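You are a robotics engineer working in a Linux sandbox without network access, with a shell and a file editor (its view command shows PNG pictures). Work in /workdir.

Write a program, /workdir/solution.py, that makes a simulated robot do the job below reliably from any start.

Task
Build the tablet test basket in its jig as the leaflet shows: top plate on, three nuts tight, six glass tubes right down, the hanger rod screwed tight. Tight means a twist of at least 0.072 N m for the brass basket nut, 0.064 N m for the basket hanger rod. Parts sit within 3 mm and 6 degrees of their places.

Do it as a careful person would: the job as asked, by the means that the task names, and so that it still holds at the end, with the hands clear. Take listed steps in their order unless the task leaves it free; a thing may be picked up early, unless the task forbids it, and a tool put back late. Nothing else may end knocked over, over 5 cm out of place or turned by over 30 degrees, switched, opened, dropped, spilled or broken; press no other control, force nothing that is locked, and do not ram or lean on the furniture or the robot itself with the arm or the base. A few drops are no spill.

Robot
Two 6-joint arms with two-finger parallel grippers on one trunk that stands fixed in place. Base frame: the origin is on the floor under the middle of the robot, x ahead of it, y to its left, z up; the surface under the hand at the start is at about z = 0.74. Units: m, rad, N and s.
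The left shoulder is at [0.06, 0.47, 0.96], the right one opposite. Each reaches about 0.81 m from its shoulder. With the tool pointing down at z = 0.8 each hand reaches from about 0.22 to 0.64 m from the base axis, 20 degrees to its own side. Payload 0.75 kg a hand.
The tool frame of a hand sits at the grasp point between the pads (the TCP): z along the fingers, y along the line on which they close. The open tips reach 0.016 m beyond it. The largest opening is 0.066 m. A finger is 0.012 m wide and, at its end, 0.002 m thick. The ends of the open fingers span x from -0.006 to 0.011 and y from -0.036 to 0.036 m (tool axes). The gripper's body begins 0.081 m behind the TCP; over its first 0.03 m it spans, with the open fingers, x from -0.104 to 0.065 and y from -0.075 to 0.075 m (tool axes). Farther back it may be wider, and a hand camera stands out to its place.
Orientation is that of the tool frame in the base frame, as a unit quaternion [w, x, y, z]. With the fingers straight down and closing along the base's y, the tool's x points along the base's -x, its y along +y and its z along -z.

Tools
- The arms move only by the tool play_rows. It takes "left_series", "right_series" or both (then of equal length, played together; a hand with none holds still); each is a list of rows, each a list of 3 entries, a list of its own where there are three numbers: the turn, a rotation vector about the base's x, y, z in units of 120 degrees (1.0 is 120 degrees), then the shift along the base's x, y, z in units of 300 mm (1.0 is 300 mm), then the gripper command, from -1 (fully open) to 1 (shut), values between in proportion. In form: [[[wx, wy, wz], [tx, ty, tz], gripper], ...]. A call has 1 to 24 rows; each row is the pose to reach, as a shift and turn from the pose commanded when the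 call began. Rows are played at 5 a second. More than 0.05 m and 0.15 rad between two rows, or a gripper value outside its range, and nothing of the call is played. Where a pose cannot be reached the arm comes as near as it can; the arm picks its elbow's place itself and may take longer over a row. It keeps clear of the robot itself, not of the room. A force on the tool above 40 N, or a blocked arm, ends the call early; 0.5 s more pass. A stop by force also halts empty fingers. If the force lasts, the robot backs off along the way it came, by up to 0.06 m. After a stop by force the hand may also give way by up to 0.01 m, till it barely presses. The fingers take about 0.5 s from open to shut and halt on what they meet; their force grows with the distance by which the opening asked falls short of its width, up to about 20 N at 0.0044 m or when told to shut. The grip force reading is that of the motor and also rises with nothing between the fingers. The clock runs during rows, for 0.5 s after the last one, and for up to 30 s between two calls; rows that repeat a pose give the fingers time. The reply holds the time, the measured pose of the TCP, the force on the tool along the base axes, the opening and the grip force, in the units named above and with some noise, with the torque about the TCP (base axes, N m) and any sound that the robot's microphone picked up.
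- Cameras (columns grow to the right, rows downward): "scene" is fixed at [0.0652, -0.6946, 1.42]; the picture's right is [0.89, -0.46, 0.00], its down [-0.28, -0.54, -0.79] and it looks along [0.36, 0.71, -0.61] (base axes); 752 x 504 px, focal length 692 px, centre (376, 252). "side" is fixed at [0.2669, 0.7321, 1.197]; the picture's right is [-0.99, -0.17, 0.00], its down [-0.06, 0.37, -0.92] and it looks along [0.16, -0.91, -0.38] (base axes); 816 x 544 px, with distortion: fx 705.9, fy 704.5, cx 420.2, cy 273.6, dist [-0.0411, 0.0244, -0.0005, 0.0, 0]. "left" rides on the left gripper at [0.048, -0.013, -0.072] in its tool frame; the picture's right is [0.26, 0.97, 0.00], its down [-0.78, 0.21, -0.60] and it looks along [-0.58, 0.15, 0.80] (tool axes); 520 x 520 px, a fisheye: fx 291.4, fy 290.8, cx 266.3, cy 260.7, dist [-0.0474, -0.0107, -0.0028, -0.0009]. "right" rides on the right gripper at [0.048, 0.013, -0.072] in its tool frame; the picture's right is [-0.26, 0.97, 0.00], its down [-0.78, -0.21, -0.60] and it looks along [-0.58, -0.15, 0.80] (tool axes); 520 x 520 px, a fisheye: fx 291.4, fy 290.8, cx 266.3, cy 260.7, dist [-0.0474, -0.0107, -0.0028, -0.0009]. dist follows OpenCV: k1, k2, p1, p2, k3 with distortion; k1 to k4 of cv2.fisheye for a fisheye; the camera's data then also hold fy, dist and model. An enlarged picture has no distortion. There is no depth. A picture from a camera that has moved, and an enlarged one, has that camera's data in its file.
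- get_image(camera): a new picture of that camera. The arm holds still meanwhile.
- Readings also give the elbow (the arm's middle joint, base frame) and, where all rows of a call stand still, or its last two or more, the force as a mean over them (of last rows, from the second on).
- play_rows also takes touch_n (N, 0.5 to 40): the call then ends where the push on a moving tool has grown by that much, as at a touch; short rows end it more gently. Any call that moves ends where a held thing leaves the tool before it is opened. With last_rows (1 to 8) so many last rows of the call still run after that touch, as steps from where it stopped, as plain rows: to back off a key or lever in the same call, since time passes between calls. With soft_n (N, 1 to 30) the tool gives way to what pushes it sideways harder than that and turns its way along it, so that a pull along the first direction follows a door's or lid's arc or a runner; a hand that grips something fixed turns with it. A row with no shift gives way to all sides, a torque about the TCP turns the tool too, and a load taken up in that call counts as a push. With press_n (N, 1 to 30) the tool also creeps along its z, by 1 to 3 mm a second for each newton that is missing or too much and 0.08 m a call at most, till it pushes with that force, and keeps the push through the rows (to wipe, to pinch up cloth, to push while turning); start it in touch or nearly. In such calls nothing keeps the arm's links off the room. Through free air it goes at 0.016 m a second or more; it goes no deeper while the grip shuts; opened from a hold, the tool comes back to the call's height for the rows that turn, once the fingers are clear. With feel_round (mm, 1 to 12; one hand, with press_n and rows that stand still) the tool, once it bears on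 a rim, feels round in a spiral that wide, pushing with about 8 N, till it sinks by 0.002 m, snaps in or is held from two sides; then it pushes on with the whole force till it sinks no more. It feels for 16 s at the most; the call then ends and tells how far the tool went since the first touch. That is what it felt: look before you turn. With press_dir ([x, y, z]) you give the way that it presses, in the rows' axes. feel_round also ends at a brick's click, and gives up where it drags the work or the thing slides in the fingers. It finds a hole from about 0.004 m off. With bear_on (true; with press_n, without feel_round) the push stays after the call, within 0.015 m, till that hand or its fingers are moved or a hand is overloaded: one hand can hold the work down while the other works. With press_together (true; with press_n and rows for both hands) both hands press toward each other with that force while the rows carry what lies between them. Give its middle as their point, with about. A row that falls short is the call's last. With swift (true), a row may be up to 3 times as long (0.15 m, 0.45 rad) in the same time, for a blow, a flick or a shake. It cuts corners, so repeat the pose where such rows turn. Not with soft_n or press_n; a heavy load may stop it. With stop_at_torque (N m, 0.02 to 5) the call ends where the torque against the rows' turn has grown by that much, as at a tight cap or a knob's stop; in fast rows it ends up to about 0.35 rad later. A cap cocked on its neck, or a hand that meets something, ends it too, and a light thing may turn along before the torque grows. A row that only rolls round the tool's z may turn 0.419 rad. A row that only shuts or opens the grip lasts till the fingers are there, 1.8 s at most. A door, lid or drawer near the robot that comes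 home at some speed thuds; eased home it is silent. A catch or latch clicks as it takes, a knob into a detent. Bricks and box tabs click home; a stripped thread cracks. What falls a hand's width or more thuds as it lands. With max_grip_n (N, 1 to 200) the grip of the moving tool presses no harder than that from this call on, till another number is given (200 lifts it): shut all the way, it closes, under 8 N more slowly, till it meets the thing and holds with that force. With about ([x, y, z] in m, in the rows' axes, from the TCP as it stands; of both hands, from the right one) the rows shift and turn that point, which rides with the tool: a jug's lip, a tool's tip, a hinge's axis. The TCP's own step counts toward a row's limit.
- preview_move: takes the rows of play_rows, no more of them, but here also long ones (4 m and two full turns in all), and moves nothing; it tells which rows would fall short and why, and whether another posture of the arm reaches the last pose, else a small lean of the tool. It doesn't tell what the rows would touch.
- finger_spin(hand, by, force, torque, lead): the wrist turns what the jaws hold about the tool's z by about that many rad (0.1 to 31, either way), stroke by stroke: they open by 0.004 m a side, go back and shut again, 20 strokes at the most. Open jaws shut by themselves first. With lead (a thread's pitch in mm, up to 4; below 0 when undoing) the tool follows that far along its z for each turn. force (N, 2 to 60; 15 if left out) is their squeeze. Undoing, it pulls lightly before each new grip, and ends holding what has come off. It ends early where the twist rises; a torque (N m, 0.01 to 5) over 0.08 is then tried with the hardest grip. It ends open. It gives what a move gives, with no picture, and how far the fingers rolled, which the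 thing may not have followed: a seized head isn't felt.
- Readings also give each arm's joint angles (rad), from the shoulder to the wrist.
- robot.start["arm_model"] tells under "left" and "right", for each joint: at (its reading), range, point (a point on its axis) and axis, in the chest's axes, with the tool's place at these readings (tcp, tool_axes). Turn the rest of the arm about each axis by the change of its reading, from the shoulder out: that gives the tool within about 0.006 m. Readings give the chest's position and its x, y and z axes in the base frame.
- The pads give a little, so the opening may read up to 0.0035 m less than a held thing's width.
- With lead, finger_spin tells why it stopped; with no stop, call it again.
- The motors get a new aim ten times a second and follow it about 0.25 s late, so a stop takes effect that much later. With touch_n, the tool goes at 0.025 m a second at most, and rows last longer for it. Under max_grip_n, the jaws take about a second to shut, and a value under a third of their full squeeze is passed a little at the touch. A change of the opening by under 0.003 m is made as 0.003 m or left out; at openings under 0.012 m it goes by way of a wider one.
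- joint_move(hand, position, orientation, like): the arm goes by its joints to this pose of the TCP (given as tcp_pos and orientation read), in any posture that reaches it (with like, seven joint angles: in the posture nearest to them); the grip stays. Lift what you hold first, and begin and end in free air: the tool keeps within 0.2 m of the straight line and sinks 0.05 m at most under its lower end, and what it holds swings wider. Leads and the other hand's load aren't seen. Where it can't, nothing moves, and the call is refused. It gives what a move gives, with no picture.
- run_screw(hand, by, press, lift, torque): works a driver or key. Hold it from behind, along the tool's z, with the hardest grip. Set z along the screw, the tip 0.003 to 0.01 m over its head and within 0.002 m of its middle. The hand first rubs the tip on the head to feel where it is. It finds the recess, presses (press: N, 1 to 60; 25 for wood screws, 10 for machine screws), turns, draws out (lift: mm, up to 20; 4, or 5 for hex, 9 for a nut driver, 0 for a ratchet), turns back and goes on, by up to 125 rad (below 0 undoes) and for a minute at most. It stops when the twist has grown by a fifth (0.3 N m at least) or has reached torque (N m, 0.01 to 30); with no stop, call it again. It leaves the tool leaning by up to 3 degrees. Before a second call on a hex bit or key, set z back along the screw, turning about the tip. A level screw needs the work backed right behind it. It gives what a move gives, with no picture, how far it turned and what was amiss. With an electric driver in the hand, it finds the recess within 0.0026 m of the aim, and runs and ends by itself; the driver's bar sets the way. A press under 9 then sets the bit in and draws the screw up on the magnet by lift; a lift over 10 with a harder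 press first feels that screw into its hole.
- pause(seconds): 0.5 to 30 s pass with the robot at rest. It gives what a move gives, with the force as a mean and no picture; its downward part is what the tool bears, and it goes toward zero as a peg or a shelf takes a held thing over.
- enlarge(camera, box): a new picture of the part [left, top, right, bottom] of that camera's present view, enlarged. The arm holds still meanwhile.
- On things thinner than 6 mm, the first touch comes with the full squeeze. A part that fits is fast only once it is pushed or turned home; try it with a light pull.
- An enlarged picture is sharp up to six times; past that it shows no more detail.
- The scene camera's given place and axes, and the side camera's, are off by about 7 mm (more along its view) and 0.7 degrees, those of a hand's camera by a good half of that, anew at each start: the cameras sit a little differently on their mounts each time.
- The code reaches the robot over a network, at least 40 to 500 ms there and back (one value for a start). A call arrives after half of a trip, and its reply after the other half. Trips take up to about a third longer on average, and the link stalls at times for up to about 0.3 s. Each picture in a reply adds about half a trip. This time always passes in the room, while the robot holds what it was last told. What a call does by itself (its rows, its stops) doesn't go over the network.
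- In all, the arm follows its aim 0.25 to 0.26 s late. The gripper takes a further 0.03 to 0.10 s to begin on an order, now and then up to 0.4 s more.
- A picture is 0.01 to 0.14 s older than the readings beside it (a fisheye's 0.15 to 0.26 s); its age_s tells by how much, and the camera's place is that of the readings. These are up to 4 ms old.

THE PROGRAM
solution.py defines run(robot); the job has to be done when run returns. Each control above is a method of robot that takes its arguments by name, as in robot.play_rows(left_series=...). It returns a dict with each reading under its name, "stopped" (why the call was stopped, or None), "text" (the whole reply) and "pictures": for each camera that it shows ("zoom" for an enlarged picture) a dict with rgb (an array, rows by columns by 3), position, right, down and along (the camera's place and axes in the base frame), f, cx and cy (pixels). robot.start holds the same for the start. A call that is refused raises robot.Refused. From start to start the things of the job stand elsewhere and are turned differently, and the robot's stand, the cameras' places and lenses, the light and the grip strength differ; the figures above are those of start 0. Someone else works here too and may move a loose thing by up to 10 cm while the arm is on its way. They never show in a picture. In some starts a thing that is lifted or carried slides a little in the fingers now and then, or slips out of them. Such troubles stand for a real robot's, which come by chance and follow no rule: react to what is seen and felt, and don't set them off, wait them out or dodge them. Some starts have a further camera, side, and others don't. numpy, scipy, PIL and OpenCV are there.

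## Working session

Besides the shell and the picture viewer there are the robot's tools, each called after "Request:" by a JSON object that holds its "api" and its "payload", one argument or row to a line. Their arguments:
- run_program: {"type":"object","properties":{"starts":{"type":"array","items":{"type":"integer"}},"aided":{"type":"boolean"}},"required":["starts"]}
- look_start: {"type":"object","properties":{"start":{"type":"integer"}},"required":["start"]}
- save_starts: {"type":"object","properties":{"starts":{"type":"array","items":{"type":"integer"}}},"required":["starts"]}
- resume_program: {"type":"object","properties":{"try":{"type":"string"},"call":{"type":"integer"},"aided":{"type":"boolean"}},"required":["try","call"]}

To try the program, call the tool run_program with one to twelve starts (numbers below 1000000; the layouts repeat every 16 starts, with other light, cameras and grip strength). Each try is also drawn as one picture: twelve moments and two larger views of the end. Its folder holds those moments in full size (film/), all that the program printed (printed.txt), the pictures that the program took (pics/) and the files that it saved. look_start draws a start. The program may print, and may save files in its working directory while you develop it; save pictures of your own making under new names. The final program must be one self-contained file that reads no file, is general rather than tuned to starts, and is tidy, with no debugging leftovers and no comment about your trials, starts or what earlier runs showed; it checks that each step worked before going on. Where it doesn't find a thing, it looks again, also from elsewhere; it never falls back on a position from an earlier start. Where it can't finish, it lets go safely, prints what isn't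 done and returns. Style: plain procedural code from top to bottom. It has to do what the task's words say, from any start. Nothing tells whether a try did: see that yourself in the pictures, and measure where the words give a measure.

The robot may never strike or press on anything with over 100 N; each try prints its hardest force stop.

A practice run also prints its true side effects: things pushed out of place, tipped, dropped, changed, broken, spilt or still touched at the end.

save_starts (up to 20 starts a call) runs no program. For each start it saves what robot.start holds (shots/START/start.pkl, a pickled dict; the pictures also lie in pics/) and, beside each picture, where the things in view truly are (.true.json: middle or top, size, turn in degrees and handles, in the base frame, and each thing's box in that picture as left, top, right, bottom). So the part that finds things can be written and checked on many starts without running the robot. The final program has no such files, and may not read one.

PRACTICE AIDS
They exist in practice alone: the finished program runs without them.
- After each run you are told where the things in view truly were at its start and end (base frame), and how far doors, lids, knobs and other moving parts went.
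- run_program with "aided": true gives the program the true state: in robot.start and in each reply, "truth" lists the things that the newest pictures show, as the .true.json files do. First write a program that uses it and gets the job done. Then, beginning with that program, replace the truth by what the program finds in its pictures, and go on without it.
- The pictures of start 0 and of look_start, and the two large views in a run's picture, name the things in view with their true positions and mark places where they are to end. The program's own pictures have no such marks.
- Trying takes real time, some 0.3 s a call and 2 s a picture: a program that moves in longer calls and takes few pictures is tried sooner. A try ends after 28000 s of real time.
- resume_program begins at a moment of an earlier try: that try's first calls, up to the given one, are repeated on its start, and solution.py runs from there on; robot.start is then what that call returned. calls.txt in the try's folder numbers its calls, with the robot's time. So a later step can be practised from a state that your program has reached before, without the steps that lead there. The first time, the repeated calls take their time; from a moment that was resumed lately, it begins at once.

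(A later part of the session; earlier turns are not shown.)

View /tmp/a.png

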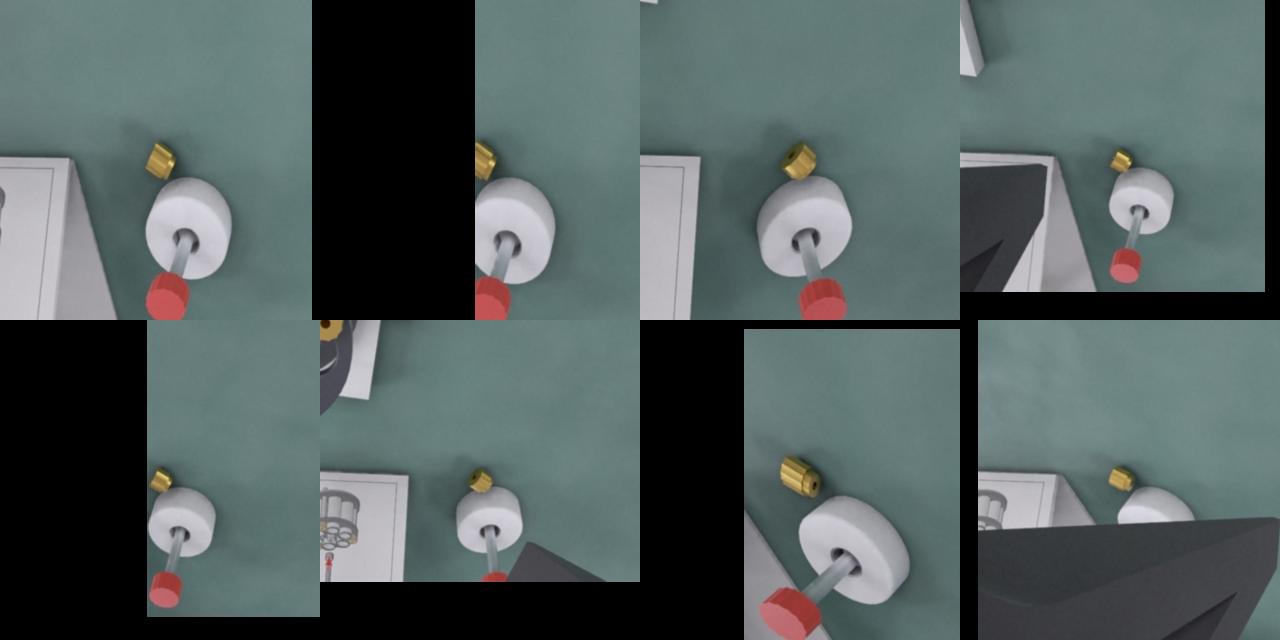

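```bash
cd /workdir/src; wc -l *; cat a_head.py b_arm.py
```

```text
  146 a_head.py
  130 b_arm.py
  299 c_see.py
  166 d_room.py
  219 e_find.py
  336 f_plan.py
  234 g_hand.py
   98 h_screw.py
   78 i_run.py
 1706 total
"""Build the tablet test basket in its jig: top plate, three nuts, six tubes, hanger rod.

Poses are 4 x 4 matrices in metres. The "room" frame is level, with the table at TABLE.
Both arms are calibrated against the jig with their own cameras, and every part is found
again right before it is taken and measured in the fingers before it is set down.
"""
import cv2
import numpy as np
from scipy.optimize import least_squares
from scipy.spatial.transform import Rotation

cv2.setNumThreads(1)

# ---------------------------------------------------------------- the robot

HANDS = ("left", "right")
SIDE = {"left": 1.0, "right": -1.0}
UPPER_ARM = np.array([0.05955, 0.0, 0.3])
FOREARM = 0.3
HAND_LENGTH = 0.19974
JOINT_LOW = np.array([-3.0, -1.75, 0.5, -2.9, 0.25, -2.95])
JOINT_HIGH = np.array([3.0, 1.17, 3.0, 2.9, 2.15, 2.95])
TIP = 0.016
FULL_OPENING = 0.066
UP = np.array([0.0, 0.0, 1.0])

# ---------------------------------------------------------------- the parts
# Each part has its origin in the middle of its foot and z along its axis; the jig's origin is in its top face.

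TABLE = 0.74
JIG_HALF, JIG_TOP = 0.062, 0.016
FLOOR, SHOULDER, STUD_TOP = 0.0032, 0.062, 0.0745
POSTS = [0.041 * np.array([np.cos(a), np.sin(a)]) for a in np.radians([0, 120, 240])]
SOCKETS = [0.0285 * np.array([np.cos(a), np.sin(a)]) for a in np.radians([30, 90, 150, 210, 270, 330])]
PLATE_TOP, BOSS_TOP, BOSS_STUD_TOP = 0.0065, 0.0183, 0.024
NUT_TOP = 0.013
TUBE_RADIUS, TUBE_TOP = 0.0124, 0.0775
SLEEVE_TOP, KNOB_FOOT, ROD_TOP = 0.010, 0.074, 0.090
STAND_RADIUS = 0.026


# ---------------------------------------------------------------- geometry

def rot(vector):
    return cv2.Rodrigues(np.asarray(vector, float))[0]


def rot_y(angle):
    c, s = np.cos(angle), np.sin(angle)
    return np.array([[c, 0, s], [0, 1, 0], [-s, 0, c]])


def rot_z(angle):
    c, s = np.cos(angle), np.sin(angle)
    return np.array([[c, -s, 0], [s, c, 0], [0, 0, 1]])


def rotvec(matrix):
    return Rotation.from_matrix(matrix[:3, :3]).as_rotvec()


def pose(turn=None, place=(0, 0, 0)):
    result = np.eye(4)
    result[:3, 3] = place
    if turn is not None:
        result[:3, :3] = turn
    return result


def shift(x=0.0, y=0.0, z=0.0):
    return pose(None, (x, y, z))


def nudge(six):
    return pose(rot(six[:3]), six[3:6])


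def inverse(frame):
    return pose(frame[:3, :3].T, -frame[:3, :3].T @ frame[:3, 3])


def apply(frame, points):
    return np.asarray(points) @ frame[:3, :3].T + frame[:3, 3]


def length(vector):
    return float(np.linalg.norm(vector))


def lattice(xs, ys, zs):
    return np.stack(np.meshgrid(xs, ys, zs), -1).reshape(-1, 3)


def unit(vector):
    return vector / (np.linalg.norm(vector, axis=-1, keepdims=True) + 1e-12)


def heading(vector):
    return float(np.arctan2(vector[1], vector[0]))


def wrap(angle, period=2 * np.pi):
    return (angle + period / 2) % period - period / 2


def swing(a, b):
    """The smallest rotation that takes direction a to direction b."""
    axis = np.cross(unit(a), unit(b))
    return rot(unit(axis) * np.arctan2(length(axis), unit(a) @ unit(b)))


def aim(yaw, tilt=0.0):
    """Fingers down, then leaning by tilt so that they point toward yaw, away from the camera."""
    return rot_z(yaw) @ rot_y(-tilt) @ np.diag([-1.0, 1.0, -1.0])


def between(a, b, share):
    turn = rot(rotvec(b[:3, :3] @ a[:3, :3].T) * share)
    return pose(turn @ a[:3, :3], a[:3, 3] + (b[:3, 3] - a[:3, 3]) * share)


# ---------------------------------------------------------------- kinematics

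def shoulder(hand):
    return np.array([0.06, 0.47 * SIDE[hand], 0.96])


def forward(hand, q):
    turn = rot_z(q[0]) @ rot_y(q[1])
    elbow = shoulder(hand) + turn @ UPPER_ARM
    turn = turn @ rot_y(q[2])
    wrist = elbow + FOREARM * turn[:, 2]
    turn = turn @ rot_z(q[3]) @ rot_y(q[4]) @ rot_z(q[5])
    return pose(turn, wrist + HAND_LENGTH * turn[:, 2])


def backward(hand, tool):
    """Joint angles with the elbow up; a pose beyond reach gives the straight arm."""
    wrist = tool[:3, 3] - HAND_LENGTH * tool[:3, 2] - shoulder(hand)
    upper, crook = length(UPPER_ARM), np.arctan2(UPPER_ARM[0], UPPER_ARM[2])
    bend = np.arccos(np.clip((wrist @ wrist - upper ** 2 - FOREARM ** 2) / (2 * upper * FOREARM), -1, 1))
    lean = np.arctan2(length(wrist[:2]), wrist[2]) - np.arctan2(FOREARM * np.sin(bend), upper + FOREARM * np.cos(bend))
    rest = (rot_z(heading(wrist)) @ rot_y(lean + bend)).T @ tool[:3, :3]
    return np.array([heading(wrist), lean - crook, bend + crook, np.arctan2(rest[1, 2], rest[0, 2]),
                     np.arccos(np.clip(rest[2, 2], -1, 1)), np.arctan2(rest[2, 1], -rest[2, 0])])



def located(arm, q=None):
    """Where the tool truly is in the room when the joints read q."""
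    q = arm["q"] if q is None else q
    return shift(*arm["error"][6:9]) @ forward(arm["hand"], q + arm["error"][:6]) @ nudge(arm["error"][9:])


def joints_for(arm, tool):
    return backward(arm["hand"], shift(*-arm["error"][6:9]) @ tool @ inverse(nudge(arm["error"][9:]))) - arm["error"][:6]


def within_reach(q):
    return bool((q > JOINT_LOW).all() and (q < JOINT_HIGH).all())


def lag(q, way):
    """How far the soft joints trail their command, from weight and from friction against their way."""
    forearm = rot_y(q[1] + q[2])
    tool = forearm @ rot_z(q[3]) @ rot_y(q[4])
    out = FOREARM * forearm[0, 2] + 0.07 * tool[0, 2]
    load = 1.6 * (rot_y(q[1]) @ UPPER_ARM)[0] + out
    pull = np.array([-tool[1, 2], tool[0, 2], 0.0])
    sag = np.array([0, 7.5 + 27 * load, 26 * out, 12 * pull @ forearm[:, 2], 16 * pull @ tool[:, 1], 0])
    drag = np.array([2.7, 3.5 + 27 * load, 9, 2.3, 2.5, 3.2])
    return (sag - way * drag) / 1000


# ---------------------------------------------------------------- moving

def new_arm(robot, hand):
    picture = robot.start["pictures"][hand]
    arm = {"robot": robot, "hand": hand, "error": np.zeros(15), "grip": -1.0, "fixes": [], "held": None,
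           "lens": (picture["f"], np.array([picture["cx"], picture["cy"]]), np.array(picture["rgb"].shape[1::-1]))}
    take_reading(arm, robot.start)
    arm["mount"] = inverse(located(arm)) @ camera_pose(picture)
    return arm


def take_reading(arm, reply):
    hand = arm["hand"]
    turn = Rotation.from_quat(np.roll(reply[hand + "_orientation"], -1)).as_matrix()
    arm["q"] = backward(hand, pose(turn, reply[hand + "_tcp_pos"]))
    arm["width"] = reply[hand + "_width"]
    arm["force"] = np.array(reply[hand + "_wrist_force"])
    arm["torque"] = np.array(reply[hand + "_torque"])
    arm["rested"] = False


def come_to_rest(arm):
    """Pictures are older than the readings, so the arm has to stand still a little before one is taken."""
    if not arm["rested"]:
        take_reading(arm, arm["robot"].pause(seconds=0.5))
        arm["rested"] = True


def jump(arm, q):
    """Go by the joints to q. Afterwards the commanded pose is known again."""
    arm["command"] = q - lag(q, 0)
    tool = forward(arm["hand"], arm["command"])
    turn = np.roll(Rotation.from_matrix(tool[:3, :3]).as_quat(), 1)
    try:
        take_reading(arm, arm["robot"].joint_move(hand=arm["hand"], position=tool[:3, 3].tolist(), orientation=turn.tolist()))
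    except arm["robot"].Refused:
        arm["command"] = arm["q"]


def play(arm, steps, **options):
    """Play (joint command, grip) steps as rows. False if the robot stopped early."""
    hand, rows, last, pace = arm["hand"], [], arm["command"], 3.3 if options.get("swift") else 1
    for command, grip in steps:
        a, b = forward(hand, last), forward(hand, command)
        count = int(max(length(b[:3, 3] - a[:3, 3]) / 0.04, length(rotvec(b @ inverse(a))) / 0.13) / pace) + 1
        rows += [(last + (command - last) * (i + 1) / count, grip) for i in range(count)]
        last = command
    for first in range(0, len(rows), 24):
        origin, series = forward(hand, arm["command"]), []
        for command, grip in rows[first:first + 24]:
            tool = forward(hand, command)
            series.append([(rotvec(tool @ inverse(origin)) / np.radians(120)).tolist(),
                           ((tool[:3, 3] - origin[:3, 3]) / 0.3).tolist(), float(grip)])
        reply = arm["robot"].play_rows(**{hand + "_series": series}, **options)
        take_reading(arm, reply)
        arm["command"], arm["grip"] = command, grip
        if reply["stopped"] or "out of reach" in reply["text"]:
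            arm["stopped"] = reply["stopped"] or "out of reach"
            jump(arm, arm["q"])
            return False
    return True


def commands_for(arm, path):
    """Joint commands that pull the soft joints along the path, wait for them, and then just bear their weight."""
    commands, way, last = [], np.zeros(6), arm["q"]
    for q in path + path[-1:]:
        moving = np.abs(q - last) > 0.001
        way, last = np.where(moving, np.sign(q - last), way), np.where(moving, q, last)
        commands.append(q - lag(q, way))
    return commands + [path[-1] - lag(path[-1], 0)]


def follow(arm, path, grip=None):
    """Go along a path of joint angles. What a free arm misses its end by is made up for in the next moves."""
    if not play(arm, [(command, arm["grip"] if grip is None else grip) for command in commands_for(arm, path)]):
        return False
    if abs(arm["force"][2]) < 3 and length((located(arm) - located(arm, path[-1]))[:3, 3]) < 0.006:
        arm["command"] = arm["command"] + 0.2 * (arm["q"] - path[-1])
    return True


def straight(arm, start, goal, step):
    count = int(max(length(goal[:3, 3] - start[:3, 3]) / step, length(rotvec(goal @ inverse(start))) / 0.1)) + 1
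    return [joints_for(arm, between(start, goal, (i + 1) / count)) for i in range(count)]


def by_joints(start, goal):
    count = int(np.abs((goal - start) * [1.6, 1.6, 1.2, 1, 1, 1]).max() / 0.11) + 1
    return [start + (goal - start) * (i + 1) / count for i in range(count)]


def glide(arm, goal, step=0.006):
    return follow(arm, straight(arm, located(arm), goal, step))


def grip_for(opening):
    return float(np.clip(1 - 2 * opening / FULL_OPENING, -1, 1))


def set_fingers(arm, opening):
    return play(arm, [(arm["command"], grip_for(opening))] * 2)
```

```bash
cd /workdir/src; cat c_see.py d_room.py
```

```text
# ---------------------------------------------------------------- pictures

def camera_pose(picture):
    u, _, v = np.linalg.svd(np.array([picture["right"], picture["down"], picture["along"]]).T)
    return pose(u @ v, picture["position"])


def pixels(view, points):
    local = apply(inverse(view["camera"]), points)
    return local[..., :2] * (view["focal"] / np.maximum(local[..., 2:], 1e-4)) + view["centre"]


def sample(image, spots):
    return cv2.remap(image, np.clip(spots, -9, 9999).astype(np.float32), None, cv2.INTER_LINEAR)


def clear_of_fingers(view, mount, size, margin=0.001):
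    """A mask of the picture without its border and without the fingers."""
    mask = np.pad(np.ones(np.array(size) - 8, np.uint8), 4)
    for side in (1, -1):
        corners = [(x, side * (view["width"] / 2 + y), TIP + margin - back) for back in (0, 0.075)
                   for x in (-0.0014 - margin - 0.355 * back, 0.0084 + margin + 0.25 * back)
                   for y in (0.06 * back - margin, 0.002 + margin + 0.55 * back)]
        spots = pixels({**view, "camera": mount}, np.array(corners)).clip(-20000, 20000)
        cv2.fillConvexPoly(mask, cv2.convexHull(spots.astype(np.int32)), 0)
    return mask


def snap(arm, box, sharpest=np.inf):
    """An enlarged picture of the hand's camera, at most of that focal length, with the posture it was taken in."""
    come_to_rest(arm)
    picture = arm["robot"].enlarge(camera=arm["hand"], box=[int(side) for side in box])["pictures"]["zoom"]
    side = int(len(picture["rgb"]) * min(sharpest / picture["f"], 1))
    scale = side / len(picture["rgb"])
    image = cv2.resize(np.sqrt(picture["rgb"].astype(np.float32) / 255), (side, side), interpolation=cv2.INTER_AREA)
    view = {"image": cv2.GaussianBlur(image, (0, 0), 0.7), "slopes": {},
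            "focal": scale * picture["f"], "centre": scale * np.array([picture["cx"], picture["cy"]]) - 0.5,
            "camera": located(arm) @ arm["mount"], "q": arm["q"], "width": arm["width"]}
    return {**view, "clear": clear_of_fingers(view, arm["mount"], (side, side))}


def look_at(arm, centre, radius):
    """A picture that just holds the ball round centre."""
    focal, middle, size = arm["lens"]
    local = apply(inverse(located(arm) @ arm["mount"]), centre)
    angle = np.arctan2(length(local[:2]), local[2])
    half = np.clip(focal * radius / length(local), 45, 150)
    middle = np.clip(middle + focal * angle * (1 - 0.05 * angle ** 2) * unit(local[:2]), half + 30, size - half - 30)
    corner, half = np.round(middle - half), round(half)
    return snap(arm, [*corner, *(corner + 2 * half)], 5000 * length(local))


def in_sight(view, points):
    return sample(view["clear"], pixels(view, points)[None])[0] > 0


# ---------------------------------------------------------------- outlines
# An outline is an array of edge points: place, tangent, and the way to the brighter side (zero if unknown).

def circle(eye, radius, z, centre=(0, 0), count=24, arc=(0, 180), bright=0):
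    """arc is in degrees from the side that faces the eye; bright is 1 outside and -1 inside."""
    half = np.radians(arc[0] + (np.arange(count // 2) + 0.5) / (count // 2) * (arc[1] - arc[0]))
    angles = heading(eye[:2] - centre) + np.r_[half, -half]
    out = np.stack([np.cos(angles), np.sin(angles), 0 * angles], 1)
    return np.stack([[*centre, z] + radius * out, out[:, [1, 0, 2]] * [-1, 1, 0], bright * out], 1)


def segment(start, end, count, bright=(0, 0, 0)):
    start, end = np.array(start, float), np.array(end, float)
    places = start + (np.arange(count)[:, None] + 0.5) / count * (end - start)
    return np.stack([places, 0 * places + unit(end - start), 0 * places + bright], 1)


def flanks(eye, radius, low, high, centre=(0, 0), count=8, bright=0):
    """The two sides of a cylinder as the eye sees them."""
    spread = np.arccos(min(radius / (length(eye[:2] - centre) + 1e-9), 1))
    lines = []
    for angle in heading(eye[:2] - centre) + np.array([spread, -spread]):
        out = np.array([np.cos(angle), np.sin(angle), 0])
        lines.append(segment([*centre, low] + radius * out, [*centre, high] + radius * out, count, bright * out))
    return np.vstack(lines)


def finger_edges(eye, width):
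    lines = []
    for side in (1, -1):
        y = side * width / 2
        lines.append(segment((0.0084, y + side * 0.002, TIP), (0.01449, y + side * 0.01505, TIP - 0.03), 14))
        if side * eye[1] < width / 2 - 0.002:
            lines.append(segment((-0.0014, y, TIP), (-0.0227, y + side * 0.00588, TIP - 0.06), 20))
            lines.append(segment((0.0006, y, TIP), (0.0064, y, TIP), 5))
    return np.vstack(lines)


def jig_edges(eye):
    lines = [circle(eye, 0.0489, 0.010, count=60, arc=(70, 180), bright=1), circle(eye, 0.0489, 0.003, count=36, arc=(0, 75), bright=1)]
    for quarter in range(4):
        out, along = rot_z(quarter * np.pi / 2)[:, :2].T * JIG_HALF
        lines.append(segment(out - along, out + along, 24, -unit(out)))
        if eye @ unit(out) > JIG_HALF + 0.01:
            for end in (1, -1):
                lines.append(segment(out + end * along - JIG_TOP * UP, out + 0.3 * end * along - JIG_TOP * UP, 8))
    for post in POSTS:
        lines += [flanks(eye, 0.0045, 0.010, SHOULDER, post, 12), circle(eye, 0.0045, SHOULDER, post, 12),
                  flanks(eye, 0.00185, SHOULDER + 0.003, STUD_TOP - 0.001, post, 6)]
    for socket in SOCKETS:
        lines += [circle(eye, 0.01375, 0.010, socket, 20), circle(eye, 0.013, FLOOR, socket, 8, (120, 180))]
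    return np.vstack(lines)


def plate_edges(eye):
    lines = [circle(eye, 0.049, PLATE_TOP, count=50, arc=(70, 180), bright=1), circle(eye, 0.049, 0, count=36, arc=(0, 80), bright=1),
             circle(eye, 0.007, BOSS_TOP, count=20, bright=-1)]
    for socket in SOCKETS:
        lines += [circle(eye, 0.0136, PLATE_TOP, socket, 24), circle(eye, 0.013, 0, socket, 12, (110, 180))]
    return np.vstack(lines + [circle(eye, 0.0033, PLATE_TOP, post, 12) for post in POSTS])


def nut_edges(eye):
    top = eye[2] > 0.0065
    return np.vstack([circle(eye, 0.0076, NUT_TOP, count=40), flanks(eye, 0.0076, 0.004, NUT_TOP - 0.001),
                      circle(eye, 0.0076, 0.003, count=40), circle(eye, 0.0064, 0, count=30),
                      circle(eye, 0.00225, NUT_TOP if top else 0, count=16, bright=1)])


def rod_edges(eye):
    return np.vstack([circle(eye, 0.0109, ROD_TOP, count=40), circle(eye, 0.0109, KNOB_FOOT, count=40),
                      flanks(eye, 0.0109, KNOB_FOOT + 0.001, ROD_TOP - 0.001), flanks(eye, 0.004, 0.02, KNOB_FOOT, count=20),
                      circle(eye, 0.007, 0, count=14, arc=(0, 90)), circle(eye, 0.007, SLEEVE_TOP, arc=(0, 130))])


def tube_edges(eye):
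    """Both faces of the wall, and both borders of the two white rims."""
    lines = [flanks(eye, radius, 0.004, TUBE_TOP - 0.004, count=12) for radius in (TUBE_RADIUS, 0.0106)]
    for z in (0.0006, TUBE_TOP - 0.0006):
        places, tangents, _ = np.moveaxis(circle(eye, 0.01155, z), 1, 0)
        across = unit(np.cross(tangents, eye - places))
        lines += [np.stack([places + side * 0.0012 * across, tangents, -side * across], 1) for side in (1, -1)]
    return np.vstack(lines)


EDGES = {"jig": jig_edges, "plate": plate_edges, "nut": nut_edges, "rod": rod_edges, "tube": tube_edges}

# The opaque cylinders of each kind: centre, radius, bottom, top, centres of tube holes.
DRUMS = {"jig": [((0, 0), 0.0489, 0, 0.010, SOCKETS)] + [(post, 0.0045, 0.010, SHOULDER, ()) for post in POSTS],
         "plate": [((0, 0), 0.049, 0, PLATE_TOP, SOCKETS), ((0, 0), 0.007, PLATE_TOP, BOSS_TOP, ())],
         "nut": [((0, 0), 0.0076, 0.003, NUT_TOP, ()), ((0, 0), 0.0064, 0, 0.003, ())],
         "rod": [((0, 0), 0.0109, KNOB_FOOT, ROD_TOP, ()), ((0, 0), 0.004, 0, KNOB_FOOT, ()), ((0, 0), 0.007, 0, SLEEVE_TOP, ())],
         "tube": [], "fitted tube": [((0, 0), 0.0143, 0, TUBE_TOP, ())]}


def hidden(thing, eye, points, margin=0.0002):
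    to_thing = inverse(thing["pose"])
    points = apply(to_thing, points)
    rays = apply(to_thing, eye) - points + 1e-9
    result = np.zeros(len(points), bool)
    for centre, radius, bottom, top, holes in DRUMS[thing["kind"]]:
        ends = np.sort((np.array([[bottom + margin], [top - margin]]) - points[:, 2]) / rays[:, 2], 0).clip(0, 1)
        flat = points[:, :2] - centre
        nearest = np.clip(-(flat * rays[:, :2]).sum(1) / (rays[:, :2] ** 2).sum(1), *ends)
        hit = (ends[0] < ends[1]) & (((flat + nearest[:, None] * rays[:, :2]) ** 2).sum(1) < (radius - margin) ** 2)
        for hole in holes:
            hit &= (((flat + ends[..., None] * rays[:, :2] - hole) ** 2).sum(2) > 0.0139 ** 2).any(0)
        result |= hit
    return result


def carried(frame, edges):
    return edges @ frame[:3, :3].T + np.outer([1, 0, 0], frame[:3, 3])


def moved(things, move):
    return [{**thing, "pose": move @ thing["pose"]} for thing in things]


def outline(view, things, others=()):
    """The edges of the things that the view should show."""
    eye = view["camera"][:3, 3]
    edges = np.vstack([carried(thing["pose"], EDGES[thing["kind"]](apply(inverse(thing["pose"]), eye))) for thing in things])
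    edges = edges[in_sight(view, edges[:, 0])]
    for thing in [*things, *others]:
        edges = edges[~hidden(thing, eye, edges[:, 0])]
    return edges


# ---------------------------------------------------------------- matching outlines to pictures

def edge_pixels(view, edges):
    """Pixel, unit normal toward the brighter side, and whether that side is known."""
    spots = pixels(view, edges[:, 0])
    normals = unit(pixels(view, edges[:, 0] + 1e-4 * edges[:, 1]) - spots)[:, ::-1] * [1, -1]
    lean = ((pixels(view, edges[:, 0] + 1e-4 * edges[:, 2]) - spots) * normals).sum(1)
    return spots, np.where(lean[:, None] < 0, -normals, normals), np.abs(lean) > 1e-4


def doubled(normals):
    return np.stack([normals[:, 0] ** 2 - normals[:, 1] ** 2, 2 * normals[:, 0] * normals[:, 1]], 1)


def nearest_edges(view, spots, normals, signed, reach):
    """Offset along each normal to the best edge in the picture, and its contrast if it runs the right way."""
    offsets = np.arange(-np.ceil(reach) - 1, np.ceil(reach) + 1.01, 0.5)
    lines = spots[:, None] + offsets[:, None] * normals[:, None]
    aside = (normals[:, ::-1] * [1, -1])[:, None]
    profile = sum(sample(view["image"], lines + k * aside) for k in (-1.2, 0, 1.2)) / 3
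    change = profile[:, 2:] - profile[:, :-2]
    contrast = np.linalg.norm(change, axis=2) * ~(signed[:, None] & (change.sum(2) < 0))
    before, here, after = contrast[:, :-2], contrast[:, 1:-1], contrast[:, 2:]
    merit = np.sqrt(here) * ((here >= before) & (here > after)) * np.exp(-(offsets[2:-2] / reach) ** 2)
    best = np.arange(len(spots)), merit.argmax(1)
    bend = np.minimum(before[best] - 2 * here[best] + after[best], -1e-9)
    gap = offsets[2:-2][best[1]] + np.clip(0.25 * (before[best] - after[best]) / bend, -0.5, 0.5)
    slopes = unit(sample(slope_field(view, 0.5), (spots + gap[:, None] * normals)[None])[0])
    return gap, here[best] * (merit[best] > 0) * ((slopes * doubled(normals)).sum(1) > 0.75)


def fit(views, shape, pivot, spread, reach):
    """The rigid move that lays shape(view, move) on the pictures' edges, and the share of edges that match.

    spread is how far the move may turn about and shift along the axes of the pivot; reach is the first search range.
    """
    six, spread = np.zeros(6), np.array(spread, float) + 1e-7
    for share in (1, 0.7, 0.45, 0.28, 0.15, 0, 0):
        now = pivot @ nudge(six)
        rows, gaps, weights = [np.zeros((0, 6))], [[]], [[]]
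        widest = 2.0
        for view in views:
            edges = shape(view, now @ inverse(pivot))
            if len(edges) < 8:
                continue
            spots, normals, signed = edge_pixels(view, edges)
            slopes = np.stack([((pixels(view, edges[:, 0] + 1e-5 * axis) - spots) * normals).sum(1) / 1e-5 for axis in pivot[:3, :3].T], 1)
            width = max(share * reach * np.median(np.linalg.norm(slopes, axis=1)), 2.0)
            gap, contrast = nearest_edges(view, spots, normals, signed, width)
            levers = (edges[:, 0] - now[:3, 3]) @ pivot[:3, :3]
            rows.append(np.hstack([np.cross(levers, slopes), slopes]) * spread)
            gaps.append(gap)
            weights.append(np.clip((contrast - 0.008) / 0.04, 0, 1))
            widest = max(widest, width)
        rows, gaps, weights = np.vstack(rows), np.concatenate(gaps), np.concatenate(weights)
        step = np.zeros(6)
        for turn in range(6):
            scale = max(widest * 0.6 * 0.7 ** turn, 0.6)
            trust = weights / (1 + ((gaps - rows @ step) / scale) ** 2) ** 2 / (4 * scale ** 2)
            step = np.linalg.solve(rows.T @ (trust[:, None] * rows) + np.eye(6), rows.T @ (trust * gaps) - six / spread)
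        six = six + step * spread
    matched = (np.abs(gaps - rows @ step) < 0.9) * np.minimum(3 * weights, 1)
    return pivot @ nudge(six) @ inverse(pivot), matched.sum() / max(len(matched), 30)


def slope_field(view, blur):
    """Direction of the picture's edges as a doubled angle, at full length from a modest contrast on."""
    blur = max(round(blur * 2) / 2, 0.5)
    if blur not in view["slopes"]:
        view["slopes"][blur] = doubled_slopes(cv2.GaussianBlur(view["image"], (0, 0), blur), 0.05 / (1 + blur))
    return view["slopes"][blur]


def doubled_slopes(image, full):
    across, down = cv2.Sobel(image, -1, 1, 0, scale=1 / 8), cv2.Sobel(image, -1, 0, 1, scale=1 / 8)
    field = np.dstack([(across * across - down * down).sum(2), (2 * across * down).sum(2)])
    power = np.linalg.norm(field, axis=2, keepdims=True)
    return field / (power + full ** 2)


def search(views, shape, pivot, turns, span, step):
    """The best move of the shape among the turns about the pivot, each with all shifts within span along its x and y."""
    ticks, best = np.arange(-round(span / step), round(span / step) + 1) * step, (-np.inf, None)
    shifts = np.stack(np.meshgrid(ticks, ticks), -1).reshape(-1, 2) @ pivot[:3, :2].T
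    for turn in turns:
        move = pivot @ turn @ inverse(pivot)
        total, count = np.zeros(len(shifts)), 0
        for view in views:
            edges = shape(view, move)
            edges = edges[::len(edges) // 150 + 1]
            if len(edges) < 8:
                continue
            wanted = doubled(edge_pixels(view, edges)[1])
            blur = 0.45 * step * view["focal"] / length(edges[:, 0].mean(0) - view["camera"][:3, 3])
            total += np.einsum("spk,pk->s", sample(slope_field(view, blur), pixels(view, shifts[:, None] + edges[:, 0])), wanted)
            count += len(edges)
        total /= max(count, 30)
        if total.max() > best[0]:
            best = (total.max(), shift(*shifts[total.argmax()]) @ move)
    return best[1]


def scan(views, things, others, turns, span, step, pivot=None):
    """Search for things as one body."""
    pivot = pose(None, things[0]["pose"][:3, 3]) if pivot is None else pivot
    return search(views, lambda view, move: outline(view, moved(things, move), others), pivot, turns, span, step)


def match(views, things, others, spread, reach, pivot=None):
    """Fit things as one body. Returns its move and the share of its edges that match."""
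    pivot = things[0]["pose"] if pivot is None else pivot
    return fit(views, lambda view, move: outline(view, moved(things, move), others), pivot, spread, reach)


# ---------------------------------------------------------------- calibration

ERROR_SPREAD = np.r_[[0.05] * 6, 0.03, 0.03, 0.01, [0.005] * 3, [0.001] * 3]
LOOKOUTS = [(0.27, 0.16), (0.27, -0.02), (0.27, 0.32), (0.40, 0.10)]
SIGHTINGS = [(0, 0.12, 0.2, 0.1), (0.7, 0.12, 0.17, 0.5), (0.9, 0.06, 0.17, 0.0),
             (0, 0.02, 0.15, 0.5), (-0.5, 0.04, 0.16, -0.1), (-0.2, 0.16, 0.15, 0.2)]


def resting_place(arm):
    return pose(aim(0), (0.30, 0.42 * SIDE[arm["hand"]], 1.03))


def go_high(arm, tool):
    """Move through the free air above everything on the table."""
    q = joints_for(arm, tool)
    return within_reach(q) and follow(arm, by_joints(arm["q"], q) + [q])


def match_fingers(views, eye):
    """The move that lays the fingers' outlines on the pictures, and the share of them that match."""
    best, pivot = (np.eye(4), 0), pose(None, eye)
    for depth in (0, -0.005, 0.005, -0.01, 0.01, -0.015, 0.015):
        first = search(views, lambda view, move: carried(move, finger_edges(eye, view["width"])), pivot,
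                       [shift(z=depth + z) for z in np.linspace(-0.002, 0.002, 5)], 0.015, 0.001)
        for reach, turn in ((0.002, 0.005), (0.001, 0.01)):
            move, share = fit(views, lambda view, move: carried(move @ first, finger_edges(eye, view["width"])),
                              pivot, [turn] * 3 + [0.003] * 3, reach)
            first = move @ first
        best = max(best, (first, share), key=lambda result: result[1])
    return best


def measure_mount(arm):
    """Find the camera's place on the hand from the outlines of the fingers."""
    views = []
    for opening in (0.030, 0.048, FULL_OPENING):
        set_fingers(arm, opening)
        views.append({**snap(arm, [130, 110, 400, 380]), "camera": arm["mount"]})
    move, share = match_fingers(views, arm["mount"][:3, 3])
    if share > 0.55:
        arm["mount"] = inverse(move) @ arm["mount"]
    return share > 0.55


def calibrate(job, arm):
    """Fit the arm's errors to all camera poses that the jig has given."""
    def misfit(scaled):
        trial, rows = {**arm, "error": scaled * ERROR_SPREAD}, [scaled]
        for q, jig_in_camera in arm["fixes"]:
            off = inverse(job["basket"][0]["pose"]) @ located(trial, q) @ arm["mount"] @ jig_in_camera
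            rows += [apply(off, 0.04 * UP) / 0.0005 - 80 * UP, cv2.Rodrigues(off[:3, :3])[0].ravel() / 0.003]
        return np.concatenate(rows)
    arm["error"] = least_squares(misfit, arm["error"] / ERROR_SPREAD, loss="soft_l1", f_scale=2, max_nfev=12).x * ERROR_SPREAD


def laid_flat(view, image, z, low, step, size):
    """An image of the view laid on the level plane at height z, in cells of one step from low on."""
    lens = np.array([[view["focal"], 0, view["centre"][0]], [0, view["focal"], view["centre"][1]], [0, 0, 1]])
    plane = np.array([[step, 0, low[0]], [0, step, low[1]], [0, 0, z], [0, 0, 1]])
    warp = lens @ inverse(view["camera"])[:3] @ plane
    flat = cv2.warpPerspective(image, warp, size, flags=cv2.INTER_LINEAR | cv2.WARP_INVERSE_MAP)
    flat[np.add.outer(warp[2, 1] * np.arange(size[1]), warp[2, 0] * np.arange(size[0])) < 0.02 - warp[2, 2]] = 0
    return flat


def peaks(score, apart, floor, most):
    tops = np.argwhere((score >= cv2.dilate(score, np.ones((2 * apart + 1,) * 2))) & (score > floor))
    return sorted(map(tuple, tops), key=lambda top: -score[top])[:most]


def jig_guesses(view):
    """Poses of light squares with a dark disc in them."""
    low, step, usual = np.array([0.2, -0.4]), 0.004, np.median(view["image"].min(2))
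    grey = laid_flat(view, (view["image"].min(2) - usual) * view["clear"], TABLE + JIG_TOP, low, step, (140, 210))
    x, y = np.meshgrid(*[np.arange(-24, 25) * step] * 2)
    yaws, scores = np.radians(np.arange(-45, 45, 10)), []
    for yaw in yaws:
        square = np.maximum(abs(x * np.cos(yaw) + y * np.sin(yaw)), abs(y * np.cos(yaw) - x * np.sin(yaw)))
        zones = [(np.hypot(x, y) > 0.055) & (square < 0.058), np.hypot(x, y) < 0.045, (square > 0.068) & (square < 0.082)]
        light, disc, around = [cv2.filter2D(grey, -1, zone / zone.sum()) for zone in zones]
        scores.append(np.minimum(light - disc, light - around))
    return [pose(rot_z(yaws[np.argmax(scores, 0)[top]]), [*(low + step * np.array(top[::-1])), TABLE + JIG_TOP])
            for top in peaks(np.max(scores, 0), 10, 0.03, 3)]


def match_basket(view, basket, others, doubt):
    """The move that lays the basket on the picture when the camera's place is in doubt by that much."""
    move = np.eye(4)
    if doubt > 0.002:
        tries = [shift(z=z * doubt) @ pose(rot_z(yaw * doubt)) for z in (-1, -0.5, 0, 0.5, 1) for yaw in (-5, -2.5, 0, 2.5, 5)]
        move = scan([view], basket, others, tries if doubt > 0.008 else [np.eye(4)], doubt, max(doubt / 8, 0.001))
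        move = match([view], moved(basket, move), others, [3 * doubt] * 3 + [doubt] * 3, 0.004)[0] @ move
    better, share = match([view], moved(basket, move), others, [0.01] * 3 + [0.003] * 3, 0.0015)
    return better @ move, share


def add_fix(job, arm, view, seen):
    arm["fixes"].append((view["q"], inverse(view["camera"]) @ seen))
    calibrate(job, arm)


def find_jig(job, arm):
    """Look for the jig with an arm that is not yet calibrated. It counts if one of its four quarter turns clearly fits best."""
    for guess in jig_guesses(snap(arm, [110, 60, 410, 360])):
        view = look_at(arm, guess[:3, 3] + 0.02 * UP, 0.12)
        jigs = [{"kind": "jig", "pose": guess @ pose(rot_z(quarter * np.pi / 2))} for quarter in range(4)]
        fits = sorted([(*match_basket(view, [jig], [], 0.02), jig["pose"]) for jig in jigs], key=lambda result: -result[1])
        move, share, start = fits[0]
        if share > max(0.55, fits[1][1] + 0.12):
            seen = move @ start
            if not job["basket"]:
                job["basket"] = [{"kind": "jig", "pose": pose(rot_z(heading(seen[:, 0])), [*seen[:2, 3], TABLE + JIG_TOP])}]
            add_fix(job, arm, view, seen)
            return True
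    return False


def sight_jig(job, arm, doubt):
    """Take the jig from where the hand is, and improve the calibration with it."""
    view = look_at(arm, job["basket"][0]["pose"][:3, 3] + 0.02 * UP, 0.095 + doubt)
    move, share = match_basket(view, [job["basket"][0]], [], doubt)
    if share > 0.55:
        add_fix(job, arm, view, move @ job["basket"][0]["pose"])
    return share > 0.55


def facing_jig(job, arm, turn, distance, height, slant):
    """A tool pose turned about the jig from the shoulder's side, with the jig slant ahead of the fingers."""
    centre = job["basket"][0]["pose"][:3, 3]
    yaw = heading(centre - shoulder(arm["hand"])) + turn * SIDE[arm["hand"]]
    for back in np.arange(distance, 0.4, 0.02):
        tilt = np.clip(np.arctan2(back + 0.06, height + 0.05) - slant, 0, 0.8)
        tool = pose(aim(yaw, tilt), centre + rot_z(yaw) @ [-back, 0, height])
        if within_reach(joints_for(arm, tool)):
            break
    return tool


def calibrate_arm(job, arm):
    """Find the jig from one lookout after another, then take it from several sides."""
    side, known, measured = SIDE[arm["hand"]], job["basket"], False
    lookouts = [facing_jig(job, arm, 0, 0.16, 0.23, 0.2)] if known else []
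    lookouts += [pose(aim(-yaw * side, 0.4), (x, y * side, 0.99)) for yaw in (0.5, 0.1) for x, y in LOOKOUTS]
    for lookout in lookouts:
        job["basket"], arm["fixes"], arm["error"] = known, [], np.zeros(15)
        if not go_high(arm, lookout):
            continue
        measured = measured or measure_mount(arm)
        if not (measured and find_jig(job, arm)):
            continue
        for sighting in SIGHTINGS:
            if go_high(arm, facing_jig(job, arm, *sighting)):
                sight_jig(job, arm, 0.016 if len(arm["fixes"]) < 4 else 0.006)
        if len(arm["fixes"]) >= 5:
            return True
    return False


def anchor_room(job, arm):
    """Lay the room's axes on this arm's base."""
    pivot = pose(None, shoulder(arm["hand"]))
    back = pivot @ pose(rot_z(-arm["error"][0])) @ inverse(pivot) @ shift(*-arm["error"][6:8])
    job["basket"][0]["pose"] = back @ job["basket"][0]["pose"]
    arm["error"][[0, 6, 7]] = 0
```

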